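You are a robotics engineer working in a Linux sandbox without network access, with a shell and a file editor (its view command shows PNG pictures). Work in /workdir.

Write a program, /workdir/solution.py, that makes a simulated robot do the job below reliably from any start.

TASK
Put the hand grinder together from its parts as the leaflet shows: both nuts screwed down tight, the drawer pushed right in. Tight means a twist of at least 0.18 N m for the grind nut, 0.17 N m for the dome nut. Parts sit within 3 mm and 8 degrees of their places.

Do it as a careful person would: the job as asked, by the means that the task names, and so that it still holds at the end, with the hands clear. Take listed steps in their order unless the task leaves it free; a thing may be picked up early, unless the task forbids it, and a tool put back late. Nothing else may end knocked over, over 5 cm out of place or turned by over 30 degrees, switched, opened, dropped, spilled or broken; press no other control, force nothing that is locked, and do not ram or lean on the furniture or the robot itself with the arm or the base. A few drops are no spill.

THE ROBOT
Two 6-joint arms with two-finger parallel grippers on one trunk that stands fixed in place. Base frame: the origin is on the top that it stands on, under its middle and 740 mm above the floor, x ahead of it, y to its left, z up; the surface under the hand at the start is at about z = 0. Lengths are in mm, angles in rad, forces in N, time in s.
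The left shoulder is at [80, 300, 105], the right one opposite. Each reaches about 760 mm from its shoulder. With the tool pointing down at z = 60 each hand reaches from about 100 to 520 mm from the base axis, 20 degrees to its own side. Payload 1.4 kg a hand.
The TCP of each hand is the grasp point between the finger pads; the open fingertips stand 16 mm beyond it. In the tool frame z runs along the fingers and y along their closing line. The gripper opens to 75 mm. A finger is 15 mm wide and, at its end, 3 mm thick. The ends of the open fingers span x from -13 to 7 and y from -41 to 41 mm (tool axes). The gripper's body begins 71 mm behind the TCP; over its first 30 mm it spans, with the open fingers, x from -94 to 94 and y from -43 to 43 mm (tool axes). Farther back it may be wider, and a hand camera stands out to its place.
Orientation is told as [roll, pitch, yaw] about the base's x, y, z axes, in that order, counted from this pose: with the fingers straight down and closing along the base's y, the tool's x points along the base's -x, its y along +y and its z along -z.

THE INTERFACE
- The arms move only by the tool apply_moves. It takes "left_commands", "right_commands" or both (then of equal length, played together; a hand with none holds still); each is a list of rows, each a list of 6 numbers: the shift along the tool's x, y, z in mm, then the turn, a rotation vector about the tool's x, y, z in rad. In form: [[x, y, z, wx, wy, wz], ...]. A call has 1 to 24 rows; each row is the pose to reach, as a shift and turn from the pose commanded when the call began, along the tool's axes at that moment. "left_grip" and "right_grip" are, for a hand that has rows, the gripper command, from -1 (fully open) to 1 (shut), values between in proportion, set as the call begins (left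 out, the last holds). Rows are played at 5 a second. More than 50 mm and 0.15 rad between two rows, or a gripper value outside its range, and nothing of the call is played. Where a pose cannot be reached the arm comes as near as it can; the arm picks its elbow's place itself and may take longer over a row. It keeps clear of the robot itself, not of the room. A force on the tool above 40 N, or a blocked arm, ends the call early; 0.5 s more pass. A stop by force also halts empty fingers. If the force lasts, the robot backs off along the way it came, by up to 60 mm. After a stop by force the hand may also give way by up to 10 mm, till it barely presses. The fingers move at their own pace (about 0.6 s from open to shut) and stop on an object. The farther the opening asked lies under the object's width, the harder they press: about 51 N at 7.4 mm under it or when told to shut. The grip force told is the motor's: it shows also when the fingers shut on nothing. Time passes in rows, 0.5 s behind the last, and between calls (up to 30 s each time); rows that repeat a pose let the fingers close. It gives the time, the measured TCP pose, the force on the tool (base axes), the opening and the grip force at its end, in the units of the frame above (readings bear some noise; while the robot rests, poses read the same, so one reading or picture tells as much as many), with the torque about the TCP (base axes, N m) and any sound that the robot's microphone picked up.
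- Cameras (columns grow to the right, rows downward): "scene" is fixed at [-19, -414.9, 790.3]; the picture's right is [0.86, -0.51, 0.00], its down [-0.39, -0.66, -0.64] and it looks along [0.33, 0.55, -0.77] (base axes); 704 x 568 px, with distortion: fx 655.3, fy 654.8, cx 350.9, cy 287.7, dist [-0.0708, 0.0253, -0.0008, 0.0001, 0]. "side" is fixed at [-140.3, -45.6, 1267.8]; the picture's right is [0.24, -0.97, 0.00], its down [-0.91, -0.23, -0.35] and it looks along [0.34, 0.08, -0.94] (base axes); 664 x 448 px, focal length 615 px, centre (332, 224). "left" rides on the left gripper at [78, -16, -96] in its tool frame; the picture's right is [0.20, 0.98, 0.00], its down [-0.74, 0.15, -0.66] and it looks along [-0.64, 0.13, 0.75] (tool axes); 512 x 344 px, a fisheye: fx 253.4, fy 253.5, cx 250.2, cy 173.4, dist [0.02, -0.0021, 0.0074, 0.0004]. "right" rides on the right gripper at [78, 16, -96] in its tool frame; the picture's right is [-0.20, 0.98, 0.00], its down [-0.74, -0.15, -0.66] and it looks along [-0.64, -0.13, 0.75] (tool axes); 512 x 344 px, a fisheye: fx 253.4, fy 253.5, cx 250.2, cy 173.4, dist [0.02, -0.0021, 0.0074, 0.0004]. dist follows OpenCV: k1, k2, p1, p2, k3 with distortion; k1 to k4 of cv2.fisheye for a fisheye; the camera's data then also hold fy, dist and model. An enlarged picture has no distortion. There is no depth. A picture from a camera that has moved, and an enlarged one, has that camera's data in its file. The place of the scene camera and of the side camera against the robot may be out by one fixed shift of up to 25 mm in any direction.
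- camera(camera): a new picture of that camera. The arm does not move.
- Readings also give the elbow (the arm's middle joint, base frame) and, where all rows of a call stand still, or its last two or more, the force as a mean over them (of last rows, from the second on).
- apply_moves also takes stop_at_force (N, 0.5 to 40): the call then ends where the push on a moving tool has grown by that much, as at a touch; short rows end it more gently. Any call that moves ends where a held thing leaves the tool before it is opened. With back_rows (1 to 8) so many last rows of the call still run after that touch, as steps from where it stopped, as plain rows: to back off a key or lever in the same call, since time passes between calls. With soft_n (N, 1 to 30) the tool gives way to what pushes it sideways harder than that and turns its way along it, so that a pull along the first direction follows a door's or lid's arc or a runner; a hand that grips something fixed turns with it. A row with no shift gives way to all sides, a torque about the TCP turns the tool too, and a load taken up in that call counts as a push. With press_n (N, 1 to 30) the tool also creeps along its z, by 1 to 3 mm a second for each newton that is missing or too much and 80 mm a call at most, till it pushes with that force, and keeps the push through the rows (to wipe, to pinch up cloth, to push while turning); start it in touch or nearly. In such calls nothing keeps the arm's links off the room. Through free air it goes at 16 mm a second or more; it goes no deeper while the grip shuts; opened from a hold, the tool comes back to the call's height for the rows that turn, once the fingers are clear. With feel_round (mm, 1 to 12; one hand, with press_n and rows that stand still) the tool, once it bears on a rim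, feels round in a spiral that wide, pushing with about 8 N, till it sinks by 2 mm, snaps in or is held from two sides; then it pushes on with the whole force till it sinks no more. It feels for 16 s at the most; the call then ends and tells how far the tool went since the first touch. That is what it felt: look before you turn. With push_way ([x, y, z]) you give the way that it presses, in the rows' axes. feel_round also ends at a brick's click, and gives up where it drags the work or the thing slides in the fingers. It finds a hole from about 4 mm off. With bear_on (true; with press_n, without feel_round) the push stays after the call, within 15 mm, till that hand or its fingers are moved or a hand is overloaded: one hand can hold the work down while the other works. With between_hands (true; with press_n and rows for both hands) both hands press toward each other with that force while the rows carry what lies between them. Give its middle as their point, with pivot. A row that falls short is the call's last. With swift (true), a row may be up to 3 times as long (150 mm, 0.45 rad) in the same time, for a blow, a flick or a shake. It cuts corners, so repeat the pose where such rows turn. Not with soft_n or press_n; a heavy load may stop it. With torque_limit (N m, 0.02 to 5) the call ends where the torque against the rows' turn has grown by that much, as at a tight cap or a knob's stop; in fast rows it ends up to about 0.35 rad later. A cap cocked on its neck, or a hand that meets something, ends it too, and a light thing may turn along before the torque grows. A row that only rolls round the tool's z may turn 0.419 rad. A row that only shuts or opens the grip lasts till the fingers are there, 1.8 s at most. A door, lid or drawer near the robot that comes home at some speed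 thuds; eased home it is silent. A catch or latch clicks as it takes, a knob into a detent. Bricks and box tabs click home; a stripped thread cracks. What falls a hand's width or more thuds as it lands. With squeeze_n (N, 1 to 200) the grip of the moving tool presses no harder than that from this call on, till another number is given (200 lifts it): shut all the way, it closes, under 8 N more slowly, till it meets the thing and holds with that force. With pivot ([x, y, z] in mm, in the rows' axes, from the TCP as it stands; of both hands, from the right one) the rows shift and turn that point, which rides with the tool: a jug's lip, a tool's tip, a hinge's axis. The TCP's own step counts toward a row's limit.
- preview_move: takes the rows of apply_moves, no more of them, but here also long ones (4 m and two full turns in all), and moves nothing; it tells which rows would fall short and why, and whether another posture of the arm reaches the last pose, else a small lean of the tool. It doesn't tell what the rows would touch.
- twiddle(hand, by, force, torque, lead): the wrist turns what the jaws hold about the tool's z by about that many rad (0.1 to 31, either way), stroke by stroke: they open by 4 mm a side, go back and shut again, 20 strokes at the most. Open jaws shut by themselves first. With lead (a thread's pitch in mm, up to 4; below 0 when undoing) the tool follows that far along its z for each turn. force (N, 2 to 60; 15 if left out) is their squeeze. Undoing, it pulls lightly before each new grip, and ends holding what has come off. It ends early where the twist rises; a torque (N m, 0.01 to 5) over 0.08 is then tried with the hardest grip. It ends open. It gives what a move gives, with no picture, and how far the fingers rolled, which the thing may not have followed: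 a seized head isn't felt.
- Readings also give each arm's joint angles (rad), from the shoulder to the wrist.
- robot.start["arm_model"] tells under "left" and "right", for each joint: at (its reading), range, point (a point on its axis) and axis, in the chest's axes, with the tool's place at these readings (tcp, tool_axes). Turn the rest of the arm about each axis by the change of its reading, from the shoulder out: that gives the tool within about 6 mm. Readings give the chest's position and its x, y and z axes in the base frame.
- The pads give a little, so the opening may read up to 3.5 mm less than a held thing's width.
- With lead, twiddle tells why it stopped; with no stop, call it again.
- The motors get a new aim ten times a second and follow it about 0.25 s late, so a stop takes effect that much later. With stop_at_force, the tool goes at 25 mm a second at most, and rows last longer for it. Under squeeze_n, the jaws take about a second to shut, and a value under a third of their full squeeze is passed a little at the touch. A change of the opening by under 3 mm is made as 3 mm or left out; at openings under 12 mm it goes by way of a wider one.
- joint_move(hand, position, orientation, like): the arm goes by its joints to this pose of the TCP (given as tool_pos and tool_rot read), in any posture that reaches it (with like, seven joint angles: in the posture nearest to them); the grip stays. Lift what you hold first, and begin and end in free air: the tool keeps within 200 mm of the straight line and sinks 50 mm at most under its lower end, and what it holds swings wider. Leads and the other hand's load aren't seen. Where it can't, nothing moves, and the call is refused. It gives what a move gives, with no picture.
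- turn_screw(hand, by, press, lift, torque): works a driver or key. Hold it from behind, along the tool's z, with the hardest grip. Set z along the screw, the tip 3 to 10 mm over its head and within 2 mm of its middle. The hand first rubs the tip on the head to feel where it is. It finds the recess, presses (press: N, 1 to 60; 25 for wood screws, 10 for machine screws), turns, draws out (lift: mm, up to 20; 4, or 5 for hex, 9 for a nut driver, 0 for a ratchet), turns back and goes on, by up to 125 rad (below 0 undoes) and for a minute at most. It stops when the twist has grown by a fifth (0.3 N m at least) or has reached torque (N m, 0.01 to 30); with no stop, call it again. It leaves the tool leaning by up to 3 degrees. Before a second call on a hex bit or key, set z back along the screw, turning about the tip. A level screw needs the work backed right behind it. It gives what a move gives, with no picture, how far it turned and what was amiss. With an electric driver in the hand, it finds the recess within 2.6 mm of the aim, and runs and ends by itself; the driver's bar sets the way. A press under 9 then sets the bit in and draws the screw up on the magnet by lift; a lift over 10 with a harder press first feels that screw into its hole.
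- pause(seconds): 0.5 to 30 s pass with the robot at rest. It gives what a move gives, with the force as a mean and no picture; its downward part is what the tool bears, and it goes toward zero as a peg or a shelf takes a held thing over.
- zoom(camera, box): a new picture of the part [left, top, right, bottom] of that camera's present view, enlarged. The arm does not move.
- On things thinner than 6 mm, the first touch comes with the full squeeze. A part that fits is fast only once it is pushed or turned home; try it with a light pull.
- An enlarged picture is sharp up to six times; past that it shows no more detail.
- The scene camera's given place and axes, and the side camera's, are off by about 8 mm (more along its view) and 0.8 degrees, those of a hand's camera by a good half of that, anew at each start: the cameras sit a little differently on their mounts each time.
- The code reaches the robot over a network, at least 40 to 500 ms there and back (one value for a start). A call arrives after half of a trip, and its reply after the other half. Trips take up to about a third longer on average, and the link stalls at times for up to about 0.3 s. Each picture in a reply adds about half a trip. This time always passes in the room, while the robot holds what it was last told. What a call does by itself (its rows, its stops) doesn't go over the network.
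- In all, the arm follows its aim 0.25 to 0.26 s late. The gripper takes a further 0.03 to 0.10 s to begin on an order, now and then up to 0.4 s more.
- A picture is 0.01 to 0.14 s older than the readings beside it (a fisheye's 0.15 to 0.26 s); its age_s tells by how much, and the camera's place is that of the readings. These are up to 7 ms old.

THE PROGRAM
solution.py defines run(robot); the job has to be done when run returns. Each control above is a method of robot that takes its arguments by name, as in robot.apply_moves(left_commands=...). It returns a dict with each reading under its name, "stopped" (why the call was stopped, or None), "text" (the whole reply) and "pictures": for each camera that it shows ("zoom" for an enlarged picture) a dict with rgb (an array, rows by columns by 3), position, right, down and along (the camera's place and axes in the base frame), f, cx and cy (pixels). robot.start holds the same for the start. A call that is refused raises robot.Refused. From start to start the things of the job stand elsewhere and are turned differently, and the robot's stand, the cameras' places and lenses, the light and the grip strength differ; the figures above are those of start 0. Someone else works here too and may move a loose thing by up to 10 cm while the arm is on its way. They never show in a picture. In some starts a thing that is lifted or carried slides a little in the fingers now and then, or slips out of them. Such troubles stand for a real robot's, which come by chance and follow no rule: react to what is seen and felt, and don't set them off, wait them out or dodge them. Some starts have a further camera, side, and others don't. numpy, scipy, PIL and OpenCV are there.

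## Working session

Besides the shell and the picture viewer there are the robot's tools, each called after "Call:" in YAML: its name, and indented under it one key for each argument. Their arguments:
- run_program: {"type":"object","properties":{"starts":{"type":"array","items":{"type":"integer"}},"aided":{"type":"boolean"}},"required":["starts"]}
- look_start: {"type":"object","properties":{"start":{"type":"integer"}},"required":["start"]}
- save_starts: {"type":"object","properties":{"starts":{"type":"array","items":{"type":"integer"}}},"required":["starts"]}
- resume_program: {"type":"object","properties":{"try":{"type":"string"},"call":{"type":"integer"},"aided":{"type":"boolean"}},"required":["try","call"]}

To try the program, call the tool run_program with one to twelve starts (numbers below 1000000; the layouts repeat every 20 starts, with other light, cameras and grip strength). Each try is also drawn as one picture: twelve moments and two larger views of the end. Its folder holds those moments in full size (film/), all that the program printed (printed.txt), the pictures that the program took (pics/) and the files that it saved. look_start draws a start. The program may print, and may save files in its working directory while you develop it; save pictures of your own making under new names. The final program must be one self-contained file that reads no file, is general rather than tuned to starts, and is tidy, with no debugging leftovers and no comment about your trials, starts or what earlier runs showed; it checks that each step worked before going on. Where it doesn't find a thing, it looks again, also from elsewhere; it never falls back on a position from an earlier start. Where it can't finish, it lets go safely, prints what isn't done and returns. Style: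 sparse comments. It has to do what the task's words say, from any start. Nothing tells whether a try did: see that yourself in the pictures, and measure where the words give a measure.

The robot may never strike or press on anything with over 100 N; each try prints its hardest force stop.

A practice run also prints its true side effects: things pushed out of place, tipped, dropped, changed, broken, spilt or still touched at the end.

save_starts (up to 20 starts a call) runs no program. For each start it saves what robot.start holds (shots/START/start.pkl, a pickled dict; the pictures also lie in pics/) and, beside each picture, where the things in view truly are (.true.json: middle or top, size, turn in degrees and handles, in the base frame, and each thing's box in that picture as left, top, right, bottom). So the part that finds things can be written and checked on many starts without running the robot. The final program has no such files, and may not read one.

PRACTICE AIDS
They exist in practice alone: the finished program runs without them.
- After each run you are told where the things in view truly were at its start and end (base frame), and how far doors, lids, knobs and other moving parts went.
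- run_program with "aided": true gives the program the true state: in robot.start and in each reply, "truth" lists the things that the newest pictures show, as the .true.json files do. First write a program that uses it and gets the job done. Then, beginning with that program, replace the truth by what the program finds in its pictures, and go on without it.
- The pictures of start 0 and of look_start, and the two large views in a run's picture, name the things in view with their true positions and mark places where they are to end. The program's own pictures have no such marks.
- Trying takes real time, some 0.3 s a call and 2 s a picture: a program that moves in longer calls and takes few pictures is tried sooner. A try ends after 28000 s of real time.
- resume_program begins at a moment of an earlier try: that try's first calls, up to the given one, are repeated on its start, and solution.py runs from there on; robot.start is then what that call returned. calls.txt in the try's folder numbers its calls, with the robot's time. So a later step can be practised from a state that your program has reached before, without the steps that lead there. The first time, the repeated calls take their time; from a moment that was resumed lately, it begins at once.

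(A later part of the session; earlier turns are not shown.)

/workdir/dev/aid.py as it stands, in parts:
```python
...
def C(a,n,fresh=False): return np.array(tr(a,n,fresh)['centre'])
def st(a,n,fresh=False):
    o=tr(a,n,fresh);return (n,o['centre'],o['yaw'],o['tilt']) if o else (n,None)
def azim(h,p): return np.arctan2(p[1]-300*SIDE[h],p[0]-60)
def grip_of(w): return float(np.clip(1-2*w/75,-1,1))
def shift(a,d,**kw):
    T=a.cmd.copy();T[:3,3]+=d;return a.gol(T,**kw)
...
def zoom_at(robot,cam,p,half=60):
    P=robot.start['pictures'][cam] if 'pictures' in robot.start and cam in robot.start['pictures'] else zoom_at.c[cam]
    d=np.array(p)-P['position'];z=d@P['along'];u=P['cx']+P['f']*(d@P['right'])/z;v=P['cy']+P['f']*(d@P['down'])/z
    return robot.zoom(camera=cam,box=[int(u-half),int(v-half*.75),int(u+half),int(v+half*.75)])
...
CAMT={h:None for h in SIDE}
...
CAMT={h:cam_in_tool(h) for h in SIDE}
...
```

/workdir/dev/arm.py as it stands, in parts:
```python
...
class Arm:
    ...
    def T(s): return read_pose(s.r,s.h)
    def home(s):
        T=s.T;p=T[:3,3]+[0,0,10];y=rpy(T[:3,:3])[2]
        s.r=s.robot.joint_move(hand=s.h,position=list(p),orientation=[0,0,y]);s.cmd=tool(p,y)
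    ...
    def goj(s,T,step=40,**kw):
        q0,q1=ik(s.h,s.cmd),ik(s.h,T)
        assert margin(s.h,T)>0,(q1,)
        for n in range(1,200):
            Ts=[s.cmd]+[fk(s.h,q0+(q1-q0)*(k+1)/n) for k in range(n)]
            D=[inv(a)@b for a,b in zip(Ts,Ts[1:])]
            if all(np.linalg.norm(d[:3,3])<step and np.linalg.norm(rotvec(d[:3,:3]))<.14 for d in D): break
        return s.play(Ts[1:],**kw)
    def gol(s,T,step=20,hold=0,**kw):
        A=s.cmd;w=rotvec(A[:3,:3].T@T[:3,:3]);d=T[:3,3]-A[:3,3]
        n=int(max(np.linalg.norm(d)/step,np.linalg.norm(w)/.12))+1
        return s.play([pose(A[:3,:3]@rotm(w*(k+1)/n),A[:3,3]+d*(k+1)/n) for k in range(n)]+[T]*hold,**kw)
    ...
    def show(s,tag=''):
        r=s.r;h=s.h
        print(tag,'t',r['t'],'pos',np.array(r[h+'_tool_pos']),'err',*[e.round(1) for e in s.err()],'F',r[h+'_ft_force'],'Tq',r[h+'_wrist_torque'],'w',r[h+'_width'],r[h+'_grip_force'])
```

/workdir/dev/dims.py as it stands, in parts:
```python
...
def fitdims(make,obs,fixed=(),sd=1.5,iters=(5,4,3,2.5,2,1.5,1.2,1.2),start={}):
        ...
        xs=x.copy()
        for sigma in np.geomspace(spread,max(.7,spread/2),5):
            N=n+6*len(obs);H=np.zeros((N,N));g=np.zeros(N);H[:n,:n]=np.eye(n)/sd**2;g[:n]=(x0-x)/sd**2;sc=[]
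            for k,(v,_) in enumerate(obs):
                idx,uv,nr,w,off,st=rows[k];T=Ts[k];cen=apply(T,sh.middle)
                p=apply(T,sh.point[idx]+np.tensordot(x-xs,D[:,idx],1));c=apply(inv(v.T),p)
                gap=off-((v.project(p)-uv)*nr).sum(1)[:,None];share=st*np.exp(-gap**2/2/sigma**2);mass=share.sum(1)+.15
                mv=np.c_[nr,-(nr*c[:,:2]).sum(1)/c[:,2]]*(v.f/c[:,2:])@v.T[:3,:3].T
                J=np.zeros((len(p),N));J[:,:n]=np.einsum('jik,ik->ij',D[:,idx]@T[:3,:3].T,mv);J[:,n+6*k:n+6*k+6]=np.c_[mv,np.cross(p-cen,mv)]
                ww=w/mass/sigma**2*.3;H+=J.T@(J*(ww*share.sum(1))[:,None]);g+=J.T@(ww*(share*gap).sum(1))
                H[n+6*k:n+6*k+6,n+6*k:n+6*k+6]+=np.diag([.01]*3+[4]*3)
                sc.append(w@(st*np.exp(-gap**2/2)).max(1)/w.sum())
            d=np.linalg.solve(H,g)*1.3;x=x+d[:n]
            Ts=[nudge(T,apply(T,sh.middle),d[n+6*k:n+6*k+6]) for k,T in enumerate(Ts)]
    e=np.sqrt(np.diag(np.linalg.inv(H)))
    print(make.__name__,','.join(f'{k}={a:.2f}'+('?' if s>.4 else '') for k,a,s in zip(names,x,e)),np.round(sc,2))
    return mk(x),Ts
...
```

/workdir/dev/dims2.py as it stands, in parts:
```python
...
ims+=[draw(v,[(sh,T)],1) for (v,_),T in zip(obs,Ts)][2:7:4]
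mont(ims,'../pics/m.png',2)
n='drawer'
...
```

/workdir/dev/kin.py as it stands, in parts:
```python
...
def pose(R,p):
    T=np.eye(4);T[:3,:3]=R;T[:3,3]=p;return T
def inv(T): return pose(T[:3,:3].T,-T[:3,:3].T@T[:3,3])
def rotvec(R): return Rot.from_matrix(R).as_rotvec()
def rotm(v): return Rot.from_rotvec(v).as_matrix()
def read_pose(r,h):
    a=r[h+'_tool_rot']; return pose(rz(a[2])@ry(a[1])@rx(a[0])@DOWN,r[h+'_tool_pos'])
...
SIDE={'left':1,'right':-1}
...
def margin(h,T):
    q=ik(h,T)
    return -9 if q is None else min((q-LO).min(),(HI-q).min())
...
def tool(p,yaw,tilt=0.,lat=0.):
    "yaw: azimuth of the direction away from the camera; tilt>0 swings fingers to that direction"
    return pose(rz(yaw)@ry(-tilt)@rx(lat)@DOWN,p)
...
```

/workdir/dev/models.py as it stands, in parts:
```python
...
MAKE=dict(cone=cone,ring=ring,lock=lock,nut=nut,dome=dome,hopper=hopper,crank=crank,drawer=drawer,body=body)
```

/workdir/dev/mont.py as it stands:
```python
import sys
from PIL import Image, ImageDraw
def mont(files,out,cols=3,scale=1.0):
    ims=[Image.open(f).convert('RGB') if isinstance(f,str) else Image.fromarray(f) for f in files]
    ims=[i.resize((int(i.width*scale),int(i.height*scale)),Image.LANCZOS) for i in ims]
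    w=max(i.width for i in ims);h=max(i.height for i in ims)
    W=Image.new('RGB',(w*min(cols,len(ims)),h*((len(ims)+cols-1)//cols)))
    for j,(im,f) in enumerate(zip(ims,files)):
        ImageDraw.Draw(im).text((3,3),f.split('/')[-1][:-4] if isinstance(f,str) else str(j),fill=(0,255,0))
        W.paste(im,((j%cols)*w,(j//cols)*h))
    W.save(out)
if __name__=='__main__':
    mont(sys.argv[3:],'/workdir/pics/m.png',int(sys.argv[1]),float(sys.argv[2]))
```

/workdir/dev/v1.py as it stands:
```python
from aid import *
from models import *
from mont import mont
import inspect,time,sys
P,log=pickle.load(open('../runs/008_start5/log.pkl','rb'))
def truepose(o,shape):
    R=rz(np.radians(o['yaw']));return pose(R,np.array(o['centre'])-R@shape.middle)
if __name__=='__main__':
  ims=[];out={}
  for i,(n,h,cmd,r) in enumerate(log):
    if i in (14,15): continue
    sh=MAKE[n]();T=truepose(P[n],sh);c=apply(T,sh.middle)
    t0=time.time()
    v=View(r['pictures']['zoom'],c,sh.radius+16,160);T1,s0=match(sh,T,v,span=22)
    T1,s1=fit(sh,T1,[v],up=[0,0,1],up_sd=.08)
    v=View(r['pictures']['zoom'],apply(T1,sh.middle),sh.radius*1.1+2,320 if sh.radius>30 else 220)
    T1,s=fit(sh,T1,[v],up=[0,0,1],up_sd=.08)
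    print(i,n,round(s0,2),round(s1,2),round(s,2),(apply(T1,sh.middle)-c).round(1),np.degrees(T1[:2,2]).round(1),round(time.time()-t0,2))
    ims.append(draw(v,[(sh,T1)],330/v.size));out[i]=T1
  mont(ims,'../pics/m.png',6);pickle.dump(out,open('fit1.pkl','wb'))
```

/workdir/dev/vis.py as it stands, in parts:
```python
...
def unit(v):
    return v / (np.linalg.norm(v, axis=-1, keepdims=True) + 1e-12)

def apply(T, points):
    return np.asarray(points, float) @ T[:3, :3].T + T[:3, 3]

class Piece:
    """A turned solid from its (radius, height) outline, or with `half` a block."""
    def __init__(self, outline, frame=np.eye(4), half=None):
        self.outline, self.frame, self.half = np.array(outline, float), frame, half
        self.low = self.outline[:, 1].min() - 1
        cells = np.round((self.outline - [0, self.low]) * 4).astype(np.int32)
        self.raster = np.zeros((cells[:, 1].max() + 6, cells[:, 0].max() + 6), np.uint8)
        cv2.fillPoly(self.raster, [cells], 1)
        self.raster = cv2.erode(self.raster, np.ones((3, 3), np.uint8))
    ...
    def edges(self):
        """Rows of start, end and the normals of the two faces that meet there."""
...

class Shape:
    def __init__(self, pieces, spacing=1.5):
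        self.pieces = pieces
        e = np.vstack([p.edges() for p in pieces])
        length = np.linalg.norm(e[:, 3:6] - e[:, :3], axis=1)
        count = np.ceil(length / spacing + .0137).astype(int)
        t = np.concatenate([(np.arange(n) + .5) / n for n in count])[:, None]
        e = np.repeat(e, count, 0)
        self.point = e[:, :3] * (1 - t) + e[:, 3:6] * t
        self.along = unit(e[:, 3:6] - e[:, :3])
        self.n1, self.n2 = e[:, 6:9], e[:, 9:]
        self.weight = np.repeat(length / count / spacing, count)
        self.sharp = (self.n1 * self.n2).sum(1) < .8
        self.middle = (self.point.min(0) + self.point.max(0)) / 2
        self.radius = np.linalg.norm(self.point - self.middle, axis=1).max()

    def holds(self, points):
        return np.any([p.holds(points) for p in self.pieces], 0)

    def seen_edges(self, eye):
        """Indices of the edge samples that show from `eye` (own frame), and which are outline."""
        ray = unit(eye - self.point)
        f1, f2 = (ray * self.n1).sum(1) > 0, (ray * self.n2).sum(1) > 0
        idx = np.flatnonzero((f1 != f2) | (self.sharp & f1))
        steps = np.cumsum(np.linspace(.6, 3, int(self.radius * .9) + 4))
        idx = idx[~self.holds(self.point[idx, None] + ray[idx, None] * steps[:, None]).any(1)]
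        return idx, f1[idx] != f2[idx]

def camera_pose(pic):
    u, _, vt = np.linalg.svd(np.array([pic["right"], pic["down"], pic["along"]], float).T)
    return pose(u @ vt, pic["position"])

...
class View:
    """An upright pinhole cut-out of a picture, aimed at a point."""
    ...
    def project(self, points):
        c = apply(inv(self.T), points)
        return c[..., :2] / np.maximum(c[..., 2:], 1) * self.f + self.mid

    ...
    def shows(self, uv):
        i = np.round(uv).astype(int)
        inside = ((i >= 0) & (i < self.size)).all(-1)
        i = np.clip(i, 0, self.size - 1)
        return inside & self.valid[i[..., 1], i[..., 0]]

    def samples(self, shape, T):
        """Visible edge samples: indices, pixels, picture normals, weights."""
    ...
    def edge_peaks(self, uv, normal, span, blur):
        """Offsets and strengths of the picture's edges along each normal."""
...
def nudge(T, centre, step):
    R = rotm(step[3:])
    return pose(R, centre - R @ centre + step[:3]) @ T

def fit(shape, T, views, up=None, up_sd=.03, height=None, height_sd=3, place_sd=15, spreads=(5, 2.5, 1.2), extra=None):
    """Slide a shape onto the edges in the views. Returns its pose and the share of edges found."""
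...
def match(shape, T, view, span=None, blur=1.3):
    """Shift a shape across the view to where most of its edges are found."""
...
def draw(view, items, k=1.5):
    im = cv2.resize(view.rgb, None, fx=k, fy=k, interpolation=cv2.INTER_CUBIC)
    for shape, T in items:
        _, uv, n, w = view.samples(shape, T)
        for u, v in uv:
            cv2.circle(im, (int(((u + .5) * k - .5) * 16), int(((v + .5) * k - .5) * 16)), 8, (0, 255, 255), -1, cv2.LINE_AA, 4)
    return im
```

View /workdir/pics/m.png

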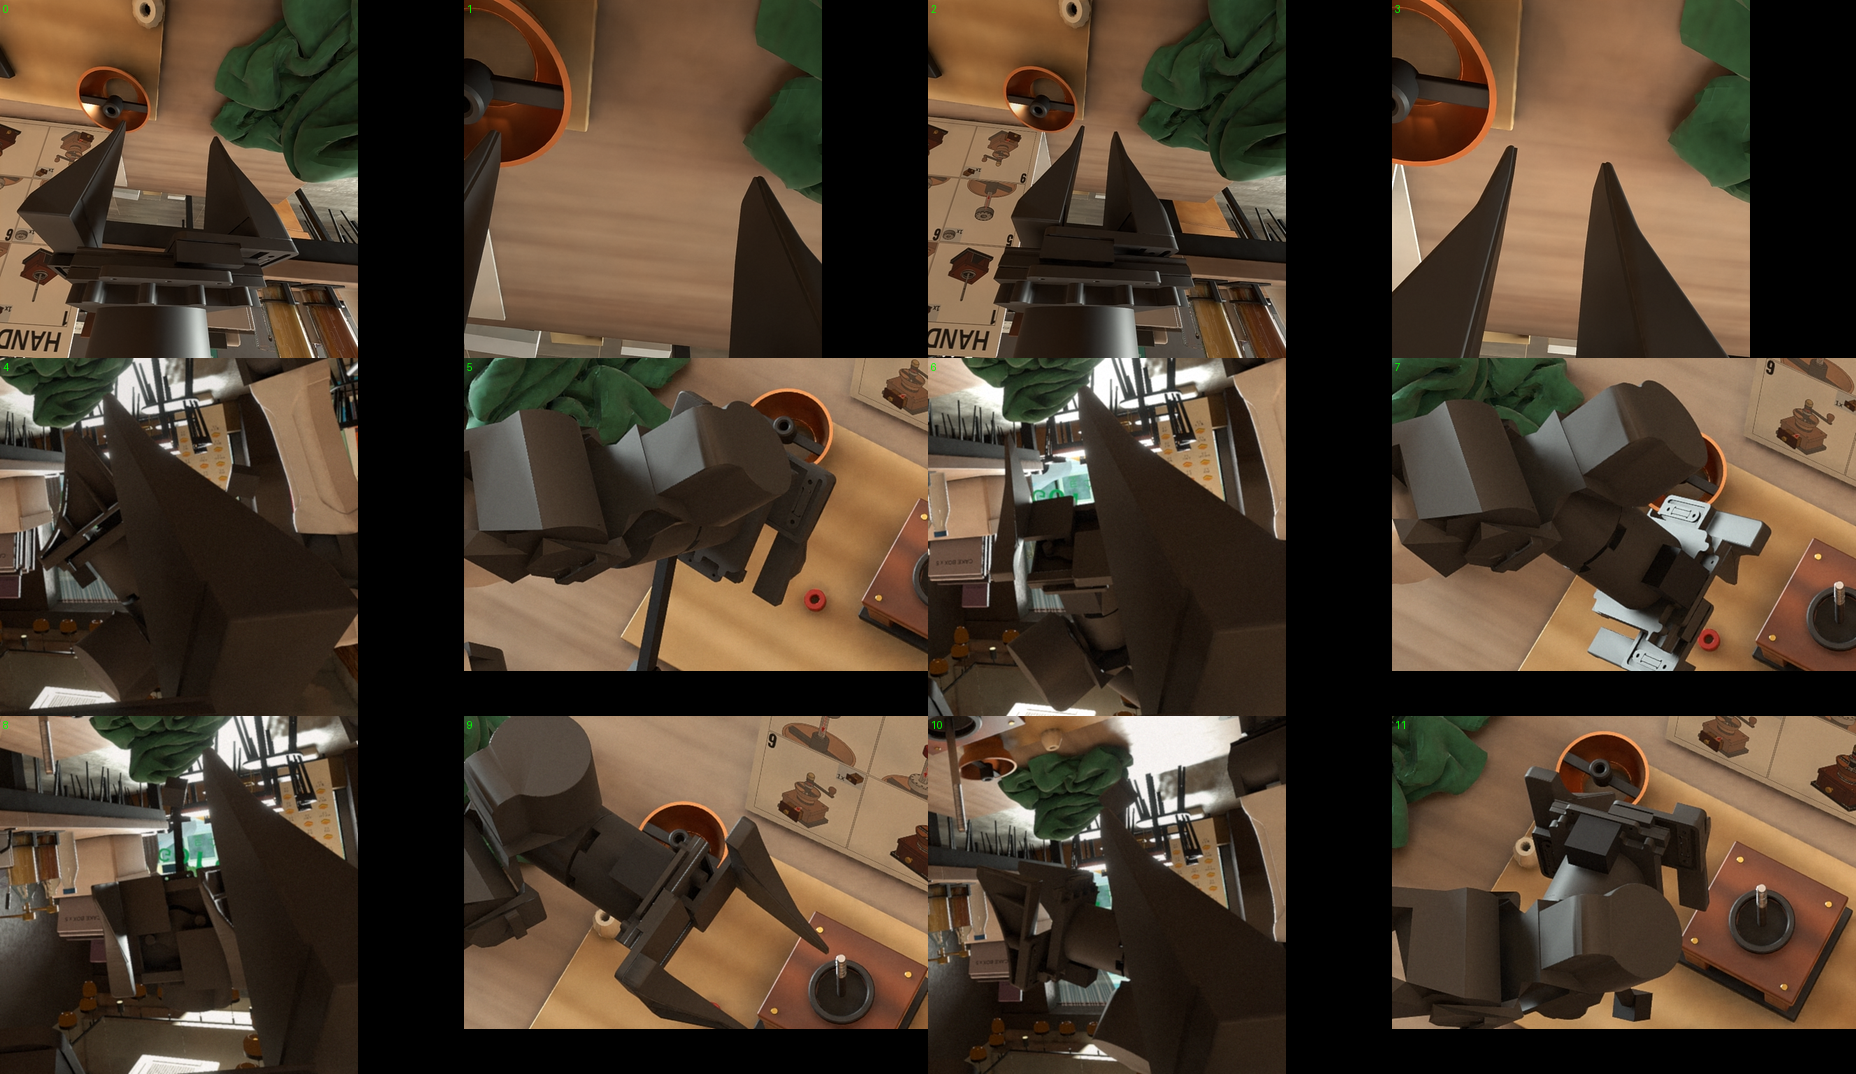

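```bash
cd /workdir/dev; python3 - <<'E'
from aid import *
import cv2
from mont import mont
log=pickle.load(open('../runs/009_start5/log.pkl','rb'))
ims=[]
for i in (0,4):
    im=log[i][3]['pictures']['zoom']['rgb'];im=(255*(im/255.)**.55).astype(np.uint8)[160:420,0:460]
    im=cv2.resize(im,None,fx=3,fy=3,interpolation=cv2.INTER_CUBIC)
    for u in range(0,460,20):
        cv2.putText(im,str(u),(u*3,10),0,.35,(255,255,0))
        for v in range(160,420,20): cv2.circle(im,(u*3,(v-160)*3),1,(0,255,255),-1)
    for v in range(160,420,20): cv2.putText(im,str(v),(0,(v-160)*3),0,.35,(255,255,0))
    ims.append(im)
cv2.imwrite('../pics/m.png',np.vstack(ims)[...,::-1])
E
```

```text
(no output)
```

View /workdir/pics/m.png

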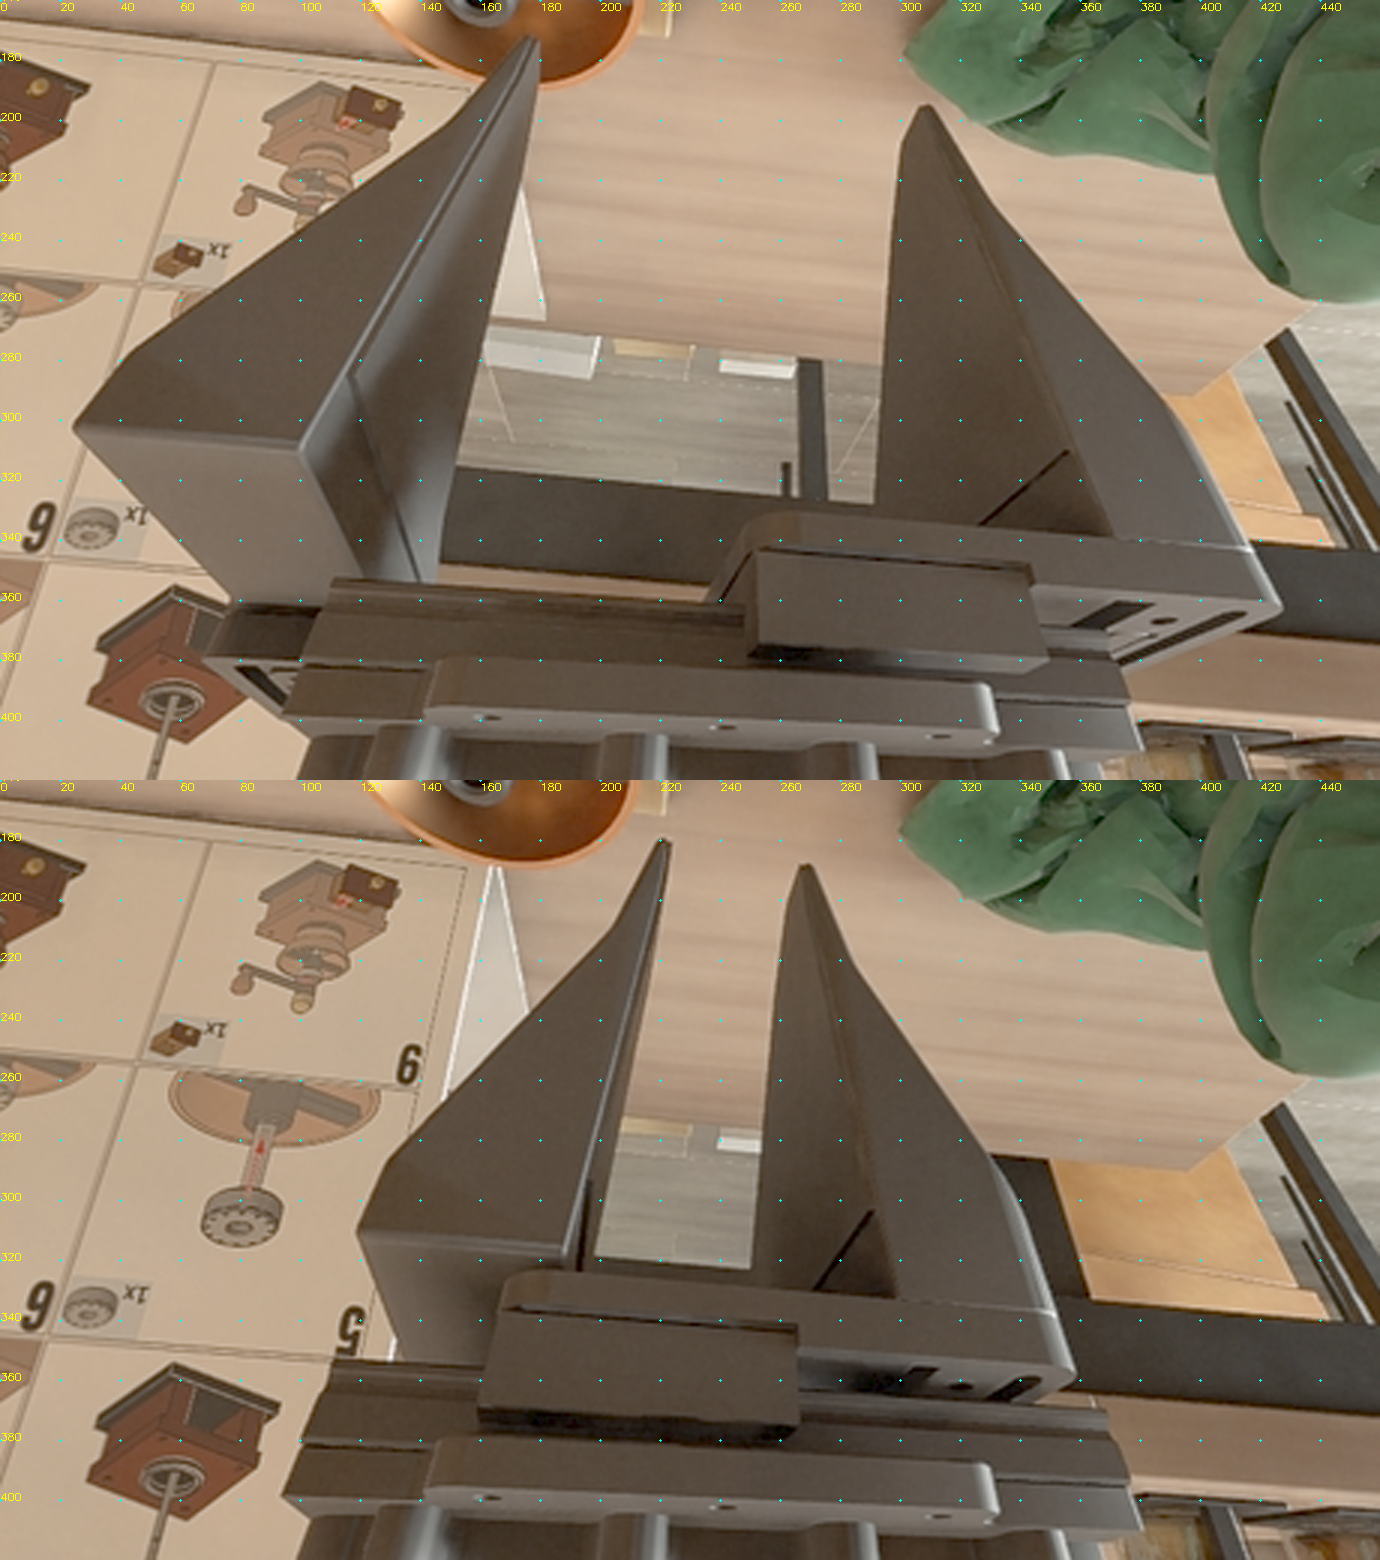

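```bash
cd /workdir/dev; python3 - <<'E'
from aid import *
from vis import *
log=pickle.load(open('../runs/009_start5/log.pkl','rb'))
P=log[0][3]['pictures']['zoom'];M=CAMT['left'];print(M)
def ray(u,v): return M[:3,:3]@np.array([(u/3-P['cx'])/P['f'],(v/3+160-P['cy'])/P['f'],1])
def tri(s,a,b):
    A=0;B=0
    for w,p in((75,a),(25,b)):
        d=unit(ray(*p));o=M[:3,3]-[0,s*w/2,0];Q=np.eye(3)-np.outer(d,d);A=A+Q;B=B+Q@o
    return np.linalg.solve(A,B)
for n,s,a,b in [('tip',-1,(531,38),(665,60)),('kink',-1,(445,125),(612,148)),('kink2',-1,(128,355),(388,382)),('ob',-1,(75,428),(358,448)),('ib',-1,(302,447),(568,470)),
 ('tip',1,(926,105),(806,85)),('fartip',1,(902,147),(787,130)),('kink',1,(1000,213),(857,188)),('kink2',1,(1172,402),(1008,403)),('ob',1,(1252,549),(1055,531)),('ib',1,(1115,538),(900,517))]:
    print(n,s,tri(s,a,b).round(1))
for p in ((902,147),(890,250),(875,503)):
    d=ray(*p);o=M[:3,3];print(o+d*(37.5-o[1])/d[1])
E
```

```text
[[  0.203  -0.738  -0.643  77.343]
 [  0.979   0.153   0.133 -16.382]
 [ -0.     -0.657   0.754 -96.416]
 [  0.      0.      0.      1.   ]]
tip -1 [ 6.  -3.2  9.2]
kink -1 [  7.2  -9.3 -19.2]
kink2 -1 [  6.7 -27.  -60.1]
ob -1 [  5.7 -27.4 -67. ]
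ib -1 [  7.5  -6.8 -67.9]
tip 1 [ 6.  -0.3  9.1]
fartip 1 [-5.1 -1.3  8.4]
kink 1 [  7.9   5.2 -20.8]
kink2 1 [  4.2  22.8 -51.9]
ob 1 [  5.8  22.  -69.3]
ib 1 [  7.5   3.1 -69.9]
[-7.063 37.5   11.094]
[-22.444  37.5    -5.012]
[-50.737  37.5   -45.264]
```

```bash
cd /workdir/dev; python3 - <<'E'
s=open('vis.py').read()
a=s.index('class Piece:');b=s.index('class Shape:')
new='''class Turned:
    """A solid of revolution from its (radius, height) outline."""

    def __init__(self, outline, frame=np.eye(4)):
        outline = np.array(outline, float)
        self.back, self.low = inv(frame), outline[:, 1].min() - 1
        cells = np.round((outline - [0, self.low]) * 4).astype(np.int32)
        raster = np.zeros((cells[:, 1].max() + 6, cells[:, 0].max() + 6), np.uint8)
        self.raster = cv2.erode(cv2.fillPoly(raster, [cells], 1), np.ones((3, 3), np.uint8))
        a = np.arange(48) * 2 * np.pi / 48
        r, z = outline.T[:, :, None]
        self.grid = apply(frame, np.dstack([r * np.cos(a), r * np.sin(a), z + 0 * a]))

    def holds(self, points):
        p = apply(self.back, points)
        col = np.minimum(np.hypot(p[..., 0], p[..., 1]) * 4 + .5, self.raster.shape[1] - 1).astype(int)
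        row = np.clip((p[..., 2] - self.low) * 4 + .5, 0, self.raster.shape[0] - 1).astype(int)
        return self.raster[row, col] > 0


class Loft:
    """A solid through rectangles (x0, x1, y0, y1, z) of rising z."""

    def __init__(self, *rows):
        self.rows = np.array(rows, float)
        grid = self.rows[:, [[1, 3, 4], [0, 3, 4], [0, 2, 4], [1, 2, 4]]]
        self.grid = np.vstack([0 * grid[:1] + grid[0].mean(0), grid, 0 * grid[:1] + grid[-1].mean(0)])

    def holds(self, points):
        x, y, z = np.moveaxis(points, -1, 0)
        levels = self.rows[:, 4]
        x0, x1, y0, y1 = (np.interp(z, levels, side) if np.ptp(side) else side[0] for side in self.rows.T[:4])
        return (x > x0 + .3) & (x < x1 - .3) & (y > y0 + .3) & (y < y1 - .3) & (z > levels[0] + .3) & (z < levels[-1] - .3)


def turned(outline, at=(0, 0, 0), R=np.eye(3)):
    return Turned(outline, pose(R, at))


def block(x0, x1, y0, y1, z0, z1):
    return Loft((x0, x1, y0, y1, z0), (x0, x1, y0, y1, z1))


def grid_edges(v):
    """Rows of start, end and the normals of the two faces that meet there."""
    nxt, up = np.roll(v, -1, 1), np.roll(v, -1, 0)
    normal = unit(np.cross(np.roll(up, -1, 1) - v, up - nxt))
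    rings = np.dstack([v, nxt, normal, np.roll(normal, 1, 0)])
    sides = np.dstack([v, up, normal, np.roll(normal, 1, 1)])
    e = np.vstack([rings.reshape(-1, 12), sides.reshape(-1, 12)])
    keep = (np.linalg.norm(e[:, :3] - e[:, 3:6], axis=1) > .05) & (np.abs(e[:, 6:9] - e[:, 9:]).max(1) > 1e-4)
    return e[keep & (np.linalg.norm(e[:, 6:9], axis=1) > .5) & (np.linalg.norm(e[:, 9:], axis=1) > .5)]


'''
s=s[:a]+new+s[b:]
s=s.replace("np.vstack([p.edges() for p in pieces])","np.vstack([grid_edges(p.grid) for p in pieces])")
open('vis.py','w').write(s)
E
cat > f1.py <<'E'
from aid import *
from models import *
from mont import mont
import inspect
def fingers(w,xa=-5.,ta=2.2,zb=-15.,xb=-27.,tb=7.5,zc=-48.,xc=-51.,tc=24.,td=25.,xd=-62.,xe=7.,ye=0.):
    rows=[(xd,xe,td,-63.),(xc,xe*.8+1.4,tc,zc),(xb,xe*.4+4.2,tb,zb),(xa,7,ta,16)]
    return Shape([Loft(*[(a,b,*sorted((s*(w/2+ye),s*(w/2+ye+t))),z) for a,b,t,z in rows]) for s in (-1,1)],2)
if __name__=='__main__':
    log=pickle.load(open('../runs/009_start5/log.pkl','rb'))
    sig=inspect.signature(fingers).parameters;names=list(sig)[1:];x0=np.array([sig[k].default for k in names]);x=x0.copy();n=len(x)
    obs=[];Ts={h:np.eye(4) for h in SIDE}
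    for t,h,w,r in log:
        if t in('own','tip') and w>0:
            v=View(r['pictures']['zoom'],[0,0,-12] if t=='own' else [0,0,0],75 if t=='own' else 50,400,cam=CAMT[h]);obs.append((h,w,v))
    for spread in (10,8,6,5,4,3,2.5,2,1.5,1.2,1.2):
        rows=[]
        for h,w,v in obs:
            sh=fingers(w,*x);D=[]
            for j in range(n):
                y=x.copy();y[j]+=1e-4;s2=fingers(w,*y);D.append((s2.point-sh.point)/1e-4 if len(s2.point)==len(sh.point) else 0*sh.point)
            idx,uv,nr,wt=v.samples(sh,Ts[h]);ok=v.shows(uv)&(sh.point[idx,2]>-56)
            rows.append((sh,np.array(D),idx[ok],uv[ok],nr[ok],wt[ok],*v.edge_peaks(uv[ok],nr[ok],int(2.5*spread)+2,1.3)))
        xs=x.copy()
        for sigma in np.geomspace(spread,max(.7,spread/2),5):
            N=n+12;H=np.zeros((N,N));g=np.zeros(N);H[:n,:n]=np.eye(n)/9;g[:n]=(x0-x)/9;sc=[]
            for (h,w,v),(sh,D,idx,uv,nr,wt,off,st_) in zip(obs,rows):
                k=n+6*(h=='right');T=Ts[h]
                p=apply(T,sh.point[idx]+np.tensordot(x-xs,D[:,idx],1));c=apply(inv(v.T),p)
                gap=off-((v.project(p)-uv)*nr).sum(1)[:,None];share=st_*np.exp(-gap**2/2/sigma**2);mass=share.sum(1)+.15
                mv=np.c_[nr,-(nr*c[:,:2]).sum(1)/c[:,2]]*(v.f/c[:,2:])@v.T[:3,:3].T
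                J=np.zeros((len(p),N));J[:,:n]=np.einsum('jik,ik->ij',D[:,idx]@T[:3,:3].T,mv);J[:,k:k+6]=np.c_[mv,np.cross(p-T[:3,3],mv)]
                ww=wt/mass/sigma**2*.3;H+=J.T@(J*(ww*share.sum(1))[:,None]);g+=J.T@(ww*(share*gap).sum(1))
                sc.append(wt@(st_*np.exp(-gap**2/2)).max(1)/wt.sum())
            for h,k in(('left',n),('right',n+6)):
                H[k:k+6,k:k+6]+=np.diag([.05]*3+[3e4]*3);g[k+3:k+6]-=3e4*rotvec(Ts[h][:3,:3])
            d=np.linalg.solve(H,g)*1.3;x=x+d[:n]
            for h,k in(('left',n),('right',n+6)): Ts[h]=nudge(Ts[h],Ts[h][:3,3],d[k:k+6])
    print(','.join(f'{k}={a:.2f}' for k,a in zip(names,x)),np.round(sc,2))
    for h in SIDE: print(h,Ts[h][:3,3],np.degrees(rotvec(Ts[h][:3,:3])))
    mont([draw(v,[(fingers(w,*x),Ts[h])],1) for h,w,v in [obs[i] for i in (0,1,5,6,7,11)]],'../pics/m.png',3)
E
python3 f1.py
```

```text
xa=-5.65,ta=-1.95,zb=-11.75,xb=-34.56,tb=6.19,zc=-47.41,xc=-54.11,tc=21.52,td=25.51,xd=-62.05,xe=6.32,ye=1.67 [0.74 0.75 0.7  0.69 0.67 0.65 0.65 0.76 0.66 0.66 0.69 0.62]
left [-0.028 -1.877 -7.736] [-0.458  0.029 -0.349]
right [ 4.468 -0.927 -1.68 ] [ 0.332 -0.196  0.621]
```

View /workdir/pics/m.png

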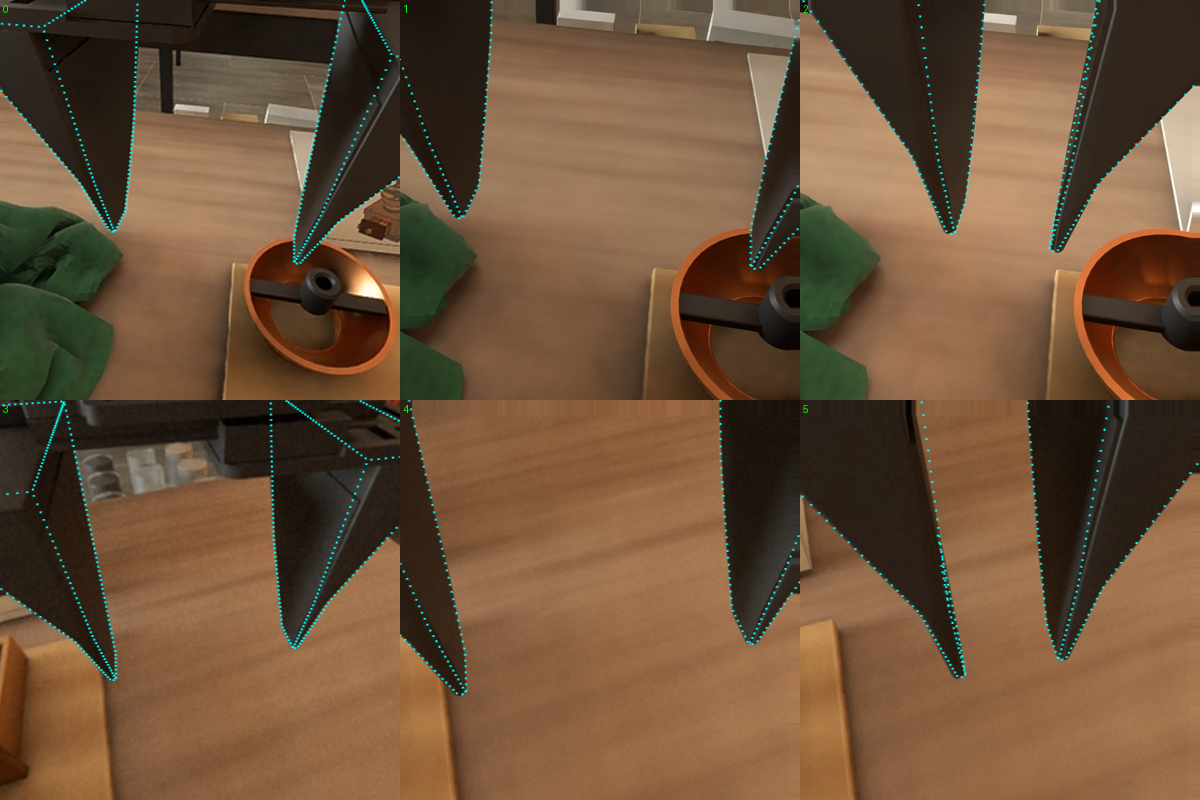

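```bash
cd /workdir/dev; python3 - <<'E'
s=open('f1.py').read()
a=s.index('def fingers');b=s.index("if __name__")
s=s[:a]+'''def fingers(w,xa=-5.,ta=2.2,zb=-13.,xb=-27.,tb=7.5,zc=-48.,xc=-51.,tc=24.,td=25.,xd=-62.,xe=7.,yb=.5,yc=1.5,ya=0.):
    rows=[(xd,xe,yc,td,-63.),(xc,xe*.8+1.4,yc,tc,zc),(xb,xe*.4+4.2,yb,tb,zb),(xa,7,ya,ta,16)]
    return Shape([Loft(*[(a,b,*sorted((s*(w/2+y),s*(w/2+t))),z) for a,b,y,t,z in rows]) for s in (-1,1)],2)
'''+s[b:]
open('f1.py','w').write(s)
E
python3 f1.py
```

```text
xa=-4.62,ta=2.80,zb=-10.60,xb=-27.98,tb=7.45,zc=-47.30,xc=-59.80,tc=22.72,td=28.22,xd=-62.27,xe=7.76,yb=0.81,yc=3.16,ya=-0.07 [0.79 0.89 0.79 0.89 0.76 0.88 0.77 0.87 0.75 0.89 0.69 0.84]
left [-1.01  -1.775 -6.736] [-0.317  0.235 -0.084]
right [ 3.443 -0.998 -0.632] [ 0.209 -0.044  0.405]
```

```bash
cd /workdir/dev; cat >> models.py <<'E'
def fingers(w,upto=4):
    rows=[(-62,7.8,3.2,28,-63),(-59.8,7.6,3.2,22.7,-47.3),(-28,7.3,.8,7.45,-10.6),(-4.6,7,0,2.8,16)][-upto:]
    return Shape([Loft(*[(a,b,*sorted((s*(w/2+y),s*(w/2+t))),z) for a,b,y,t,z in rows]) for s in (-1,1)],2)
E
cat > f2.py <<'E'
from aid import *
from models import *
sh=fingers(75);sh.weight=sh.weight*(sh.point[:,2]>-46)
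for h in SIDE:
  out=[]
  for i in range(20):
    s=pickle.load(open(f'../shots/{i}/start.pkl','rb'));P=s['pictures'][h];M=inv(read_pose(s,h))@camera_pose(P)
    v=View(P,[0,0,-12],75,260,cam=M);best=(0,)
    for dz in(-6,0,6):
        T,_=match(sh,pose(np.eye(3),[0,0,dz]),v,12);T[:3,3]=apply(T,[0,0,0]);T[:3,:3]=np.eye(3)
        T,sc=fit(sh,T,[v],up=[0,0,1],up_sd=.004,place_sd=5)
        if sc>best[0]: best=(sc,T)
    sc,T=best
    out.append(np.r_[sc,T[:3,3],np.degrees(rotvec(T[:3,:3])),M[:3,3]])
  out=np.array(out);print(out[:8].round(1));print(h,out.mean(0),out.std(0))
E
python3 f2.py
```

```text
[[  0.8  -5.8   4.4   5.8   0.    0.   -0.2  77.  -16.  -96.6]
 [  0.8  -4.4  -0.6  -2.7   0.2   0.    0.1  77.  -16.  -96.3]
 [  0.8  -2.9  -1.7  -6.8   0.    0.1  -0.9  77.3 -16.1 -96.5]
 [  0.9   0.5  -0.9  -3.1   0.   -0.1  -0.2  77.2 -16.  -96.5]
 [  0.8  -8.6  -0.3  -2.1  -0.1  -0.    1.1  77.4 -16.  -96.3]
 [  0.9  -0.9  -1.6  -6.9  -0.    0.    0.5  77.3 -16.4 -96.4]
 [  0.9   3.   -5.5  -1.6   0.2   0.2   0.5  77.6 -15.9 -96.5]
 [  0.8  -2.   -0.7  -1.4  -0.2   0.1  -0.1  77.3 -16.5 -96.5]]
left [  0.839  -2.135  -0.369  -2.319   0.029   0.052   0.153  77.238 -16.073 -96.482] [0.025 4.411 2.965 4.492 0.139 0.071 0.448 0.164 0.147 0.168]
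[[  0.9  -4.3   0.8   5.9   0.   -0.   -0.2  78.8  16.6 -96.5]
 [  0.9   5.1  -1.   -2.1   0.1   0.   -0.5  78.8  16.6 -96.3]
 [  0.8   3.1  -1.5  -1.2  -0.2   0.1   0.3  78.9  16.2 -96.3]
 [  0.9   1.9   5.2  -3.   -0.1   0.    0.3  78.7  16.1 -96.7]
 [  0.9   4.3   0.2  -7.2   0.1  -0.   -0.7  79.   16.5 -96.4]
 [  0.9   3.6  -1.   -1.1   0.2  -0.    0.5  78.8  16.6 -96.3]
 [  0.8  -2.6   3.4  -1.1  -0.   -0.1   0.4  78.9  16.3 -96.6]
 [  0.9  -2.8  -2.   -3.6  -0.1   0.1  -0.1  78.9  16.5 -96.3]]
right [  0.853   0.12    0.905  -0.375  -0.072   0.015  -0.067  79.022  16.451 -96.324] [0.037 4.157 2.674 3.431 0.131 0.061 0.356 0.718 0.203 0.611]
```

```bash
cd /workdir/dev; cat > c0.py <<'E'
from v1 import *
from scipy.optimize import least_squares
F=pickle.load(open('fit1.pkl','rb'))
CAL=dict(left=pose(rotm(np.radians([-.3,.2,-.1])),[-1,-1.8,-6.7]),right=pose(rotm(np.radians([.2,0,.4])),[3.4,-1,-.6]))
for h in SIDE:
    D=[]
    for i,T in F.items():
        n,hh,cmd,r=log[i]
        if hh!=h or i in(27,29,32,30): continue
        cam=camera_pose(r['pictures']['zoom']);Tr=cam@inv(CAMT[h]);sh=MAKE[n]()
        D.append((n,ik(h,Tr),inv(CAL[h])@inv(Tr)@T,truepose(P[n],sh),sh.middle,cam))
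    def res(x):
        out=[]
        for n,q,rel,Tt,mid,cam in D:
            W=fk(h,q+x[:6])@rel;e=apply(W,mid)-apply(Tt,mid)-x[6:9]
            if n=='body': w=rotvec(W[:3,:3]@Tt[:3,:3].T)
            else: w=np.cross([0,0,1],W[:3,2])
            out.append(np.r_[e,np.degrees(w)*2])
        return np.array(out)
    for k in (6,9):
      s=least_squares(lambda x:np.r_[res(np.r_[x,[0]*(9-k)]).ravel(),x[:6]*20],np.zeros(k));x=np.r_[s.x,[0]*(9-k)]
      print(h,np.degrees(x[:6]).round(2),x[6:].round(1),res(x).std(0))
    for d,r in zip(D,res(x)): print(d[0],d[1].round(2),r[:3].round(1),(r[3:]/2).round(1))
E
python3 c0.py
```

```text
left [-0.98 -2.58  1.7  -2.42  0.96 -1.22] [0. 0. 0.] [1.994 4.111 3.649 0.675 0.73  0.947]
left [ 0.67  0.23 -0.18 -3.41  1.25 -0.79] [16.4  1.1 -3.7] [1.061 0.877 2.099 0.703 0.706 0.083]
cone [-0.17  0.05  1.9   1.04  0.    0.01] [ 0.5 -0.2 -4.5] [ 0.1 -0.3  0. ]
cone [-0.18 -0.33  2.44  0.43  0.    0.  ] [ 2.  -0.3 -2.6] [ 0.4  0.1 -0. ]
cone [-0.34 -0.28  2.39  0.61 -0.44 -0.76] [ 1.4  2.1 -2.6] [ 0.8  0.1 -0. ]
hopper [-0.19  0.41  1.34  1.24 -0.    0.  ] [-1.5  0.2 -1. ] [ 0.1  0.3 -0. ]
hopper [-0.2   0.03  2.02  0.5   0.    0.  ] [ 0.  -0.3 -2.1] [ 0.2  0.1 -0. ]
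hopper [-0.31  0.06  1.97  0.68 -0.42 -0.71] [-0.4  0.3 -1.5] [ 0.7  0.2 -0. ]
lock [-0.62  0.18  1.81  1.    0.    0.  ] [-2.2  1.6  1.9] [-0.1  0.2  0. ]
lock [-0.62 -0.16  2.36  0.34  0.    0.  ] [-0.7 -0.7 -0.4] [-0.1  0.   0. ]
lock [-0.77 -0.14  2.32  0.53 -0.43 -0.74] [-1.  -0.3  0.2] [ 0.4 -0.   0. ]
ring [-1.    0.32  1.59  1.08 -0.   -0.  ] [0.6 0.6 2.7] [-0.5  0.4  0. ]
ring [-1.   -0.02  2.2   0.36  0.   -0.  ] [-0.3 -1.3  1.7] [-0.5  0.2  0. ]
ring [-1.12  0.01  2.15  0.54 -0.42 -0.73] [-0.3 -0.8  2.5] [-0.2  0.   0. ]
body [-0.71 -0.29  2.28  0.65  0.   -0.  ] [0.  0.3 1.6] [0.2 0.8 0.1]
body [-0.71 -0.09  1.85  1.09 -0.01  0.  ] [0.9 0.4 1.7] [0.2 1.  0.1]
body [-0.71  0.1   1.37  1.27  0.01  0.  ] [ 1.4 -0.5  0.7] [0.2 0.7 0. ]
body [-0.71 -0.09  1.84  1.09 -0.    0.  ] [-0.4 -1.   1.8] [ 0.2  0.9 -0.1]
right [ 0.24 -0.05 -0.08  0.12 -0.89 -0.15] [0. 0. 0.] [0.816 1.23  1.829 1.103 0.948 0.663]
right [ 0.07  0.79 -0.53 -0.58 -0.86 -0.17] [ 5.   2.5 -1.6] [0.887 0.947 1.524 1.143 0.955 0.539]
dome [ 0.61 -0.22  2.17  1.05 -0.   -0.  ] [-0.4 -0.9 -0.7] [ 0.6 -1.2  0. ]
dome [ 0.61 -0.5   2.45  0.76  0.   -0.  ] [ 0.1  0.4 -0.6] [ 0.2  0.6 -0. ]
dome [ 0.82 -0.44  2.4   0.94  0.43  0.82] [ 0.3 -0.1  0.4] [-0.  -0.2  0. ]
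nut [ 0.81  0.25  1.75  1.15 -0.03 -0.01] [-1.7 -0.   0.7] [ 0.2  0.4 -0. ]
nut [ 0.8  -0.14  2.3   0.54 -0.03 -0.  ] [-0.3  0.8  0.5] [ 0.4  0.6 -0. ]
nut [ 0.95 -0.11  2.25  0.73  0.38  0.76] [-0.9  1.6  1.3] [ 0.1  0.1 -0. ]
crank [0.43 0.21 1.69 1.25 0.03 0.01] [-0.9 -1.8 -1.4] [-1.8  0.6  0. ]
crank [ 0.43 -0.19  2.23  0.67  0.04  0.01] [-0.2  0.4 -1.3] [-0.5  0.1  0. ]
crank [ 0.58 -0.15  2.18  0.85  0.44  0.77] [-0.4  0.1 -0.1] [-0.2 -0.2  0. ]
drawer [ 0.42  0.3   1.78  0.62  0.04 -0.  ] [ 1.4  1.4 -4.1] [-0.1 -0.1  0. ]
body [ 0.77  0.21  1.55  1.24 -0.02 -0.01] [0.2 0.1 1.7] [-0.1  0.5  0.6]
body [0.78 0.23 1.52 1.29 0.11 0.47] [ 1.2 -1.8  1.5] [0.7 0.5 0.8]
body [ 0.76  0.49  0.89  1.52 -0.02 -0.  ] [ 1.6 -0.1  0.3] [-0.4  0.4  0.1]
body [ 0.77  0.22  1.53  1.25 -0.03 -0.01] [ 0.1 -0.1  1.8] [-0.1  0.5  0.6]
```

```bash
cd /workdir/dev
cat > ex.py <<'E'
from aid import *
ERR=dict(left=(np.radians([.67,.23,-.18,-3.41,1.25,-.79]),np.array([16.4,1.1,-3.7])),right=(np.radians([.07,.79,-.53,-.58,-.86,-.17]),np.array([5,2.5,-1.6])))
def true_of(h,T):
    W=fk(h,ik(h,T)+ERR[h][0]);W[:3,3]-=ERR[h][1];return W
def cmd_of(h,W):
    W=W.copy();W[:3,3]+=ERR[h][1];return fk(h,ik(h,W)-ERR[h][0])
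def up(T,d): T=T.copy();T[:3,3]+=[0,0,d] if np.isscalar(d) else d;return T
def about(p,a): return pose(rz(a),p-rz(a)@p)
def grasp(p,yaw,tilt,out=2.):
    "tool pose whose lowest finger corner is at height p[2], `out` mm inward of the axis"
    T=tool([0,0,0],yaw,tilt);T[:3,3]=np.array(p)-T[:3,:3]@[7,0,16]-out*np.array([np.cos(yaw),np.sin(yaw),0]);return T
def arms(robot,cmds=None):
    A={h:Arm(robot,h) for h in SIDE}
    if cmds:
        for h,c in pickle.load(open(cmds,'rb')).items(): A[h].cmd=c
    return A['left'],A['right']
def save(L,R,name): pickle.dump({a.h:a.cmd for a in(L,R)},open('/workdir/dev/'+name,'wb'))
def reach(a,W,n=2,**kw):
    T=cmd_of(a.h,W);a.gol(T,hold=1,**kw)
    for _ in range(n):
        e=T[:3,3]-a.T[:3,3]
        if np.abs(e).max()<1: break
        shift(a,e*.8,hold=1)
def travel(a,W,z=215,**kw):
    T=cmd_of(a.h,W)
    if a.cmd[2,3]<z-5:
        U=up(a.cmd,z-a.cmd[2,3])
        while margin(a.h,U)<.02: U=up(U,-10)
        a.gol(U,step=40,**kw)
    a.goj(up(T,max(0,z-T[2,3])),**kw);a.gol(T,step=40)
def pick(a,n,p,yaw,tilt,w,sq=25,out=2.):
    G=grasp(p,yaw,tilt,out);travel(a,up(G,40),grip=grip_of(w));reach(a,up(G,6));reach(a,G)
    a.gol(a.cmd,hold=7,grip=1,squeeze_n=sq);a.show('gripped '+n);print(st(a,n,1));W=true_of(a.h,a.T)
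    shift(a,[0,0,40]);print(st(a,n,1));return W
def servo(a,n,p,k=4):
    for i in range(k):
        e=np.array(p)-C(a,n)
        if np.abs(e[:2]).max()<.8 and abs(e[2])<2.5: break
        shift(a,.7*e,hold=2)
    print('servo',st(a,n))
def down(a,n,d,step=3,parts=1,**kw):
    for i in range(parts):
        ok=shift(a,[0,0,-d/parts],step=step,hold=1,**kw);a.show('down');print('    ',st(a,n))
def release(a,w=60,back=60):
    a.gol(a.cmd,hold=5,grip=grip_of(w));T=a.cmd.copy();T[:3,3]-=T[:3,2]*back;a.gol(T)
B5=np.array([380.5,20.7,0])
E
cat > ../solution.py <<'E'
import sys; sys.path.insert(0,'/workdir/dev')
from ex import *
def run(robot):
    L,R=arms(robot);L.home();R.home();B=B5;t=.7
    for n,a,p,w,h,seat,gz in (('cone',L,[331,252],50,22,86,12.5),('ring',L,[249,7],64,20,84,20)):
        pick(a,n,[*p,gz],azim(a.h,p),t,w)
        travel(a,grasp([*B[:2],183+gz-10],azim(a.h,B),t),z=230);servo(a,n,B+[0,0,180+h/2])
        down(a,n,12,parts=1);down(a,n,168-seat+h/2-8,step=6);servo(a,n,B+[0,0,seat+10]);down(a,n,16,parts=2)
        zoom_at(robot,'scene',B+[0,0,100])
        release(a,w);print(st(a,n,1))
    p=[424,227];yaw=np.radians(-85+90)
    pick(L,'hopper',[*p,48],yaw,t,42)
    save(L,R,'s1.pkl')
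E
```

```text
(no output)
```

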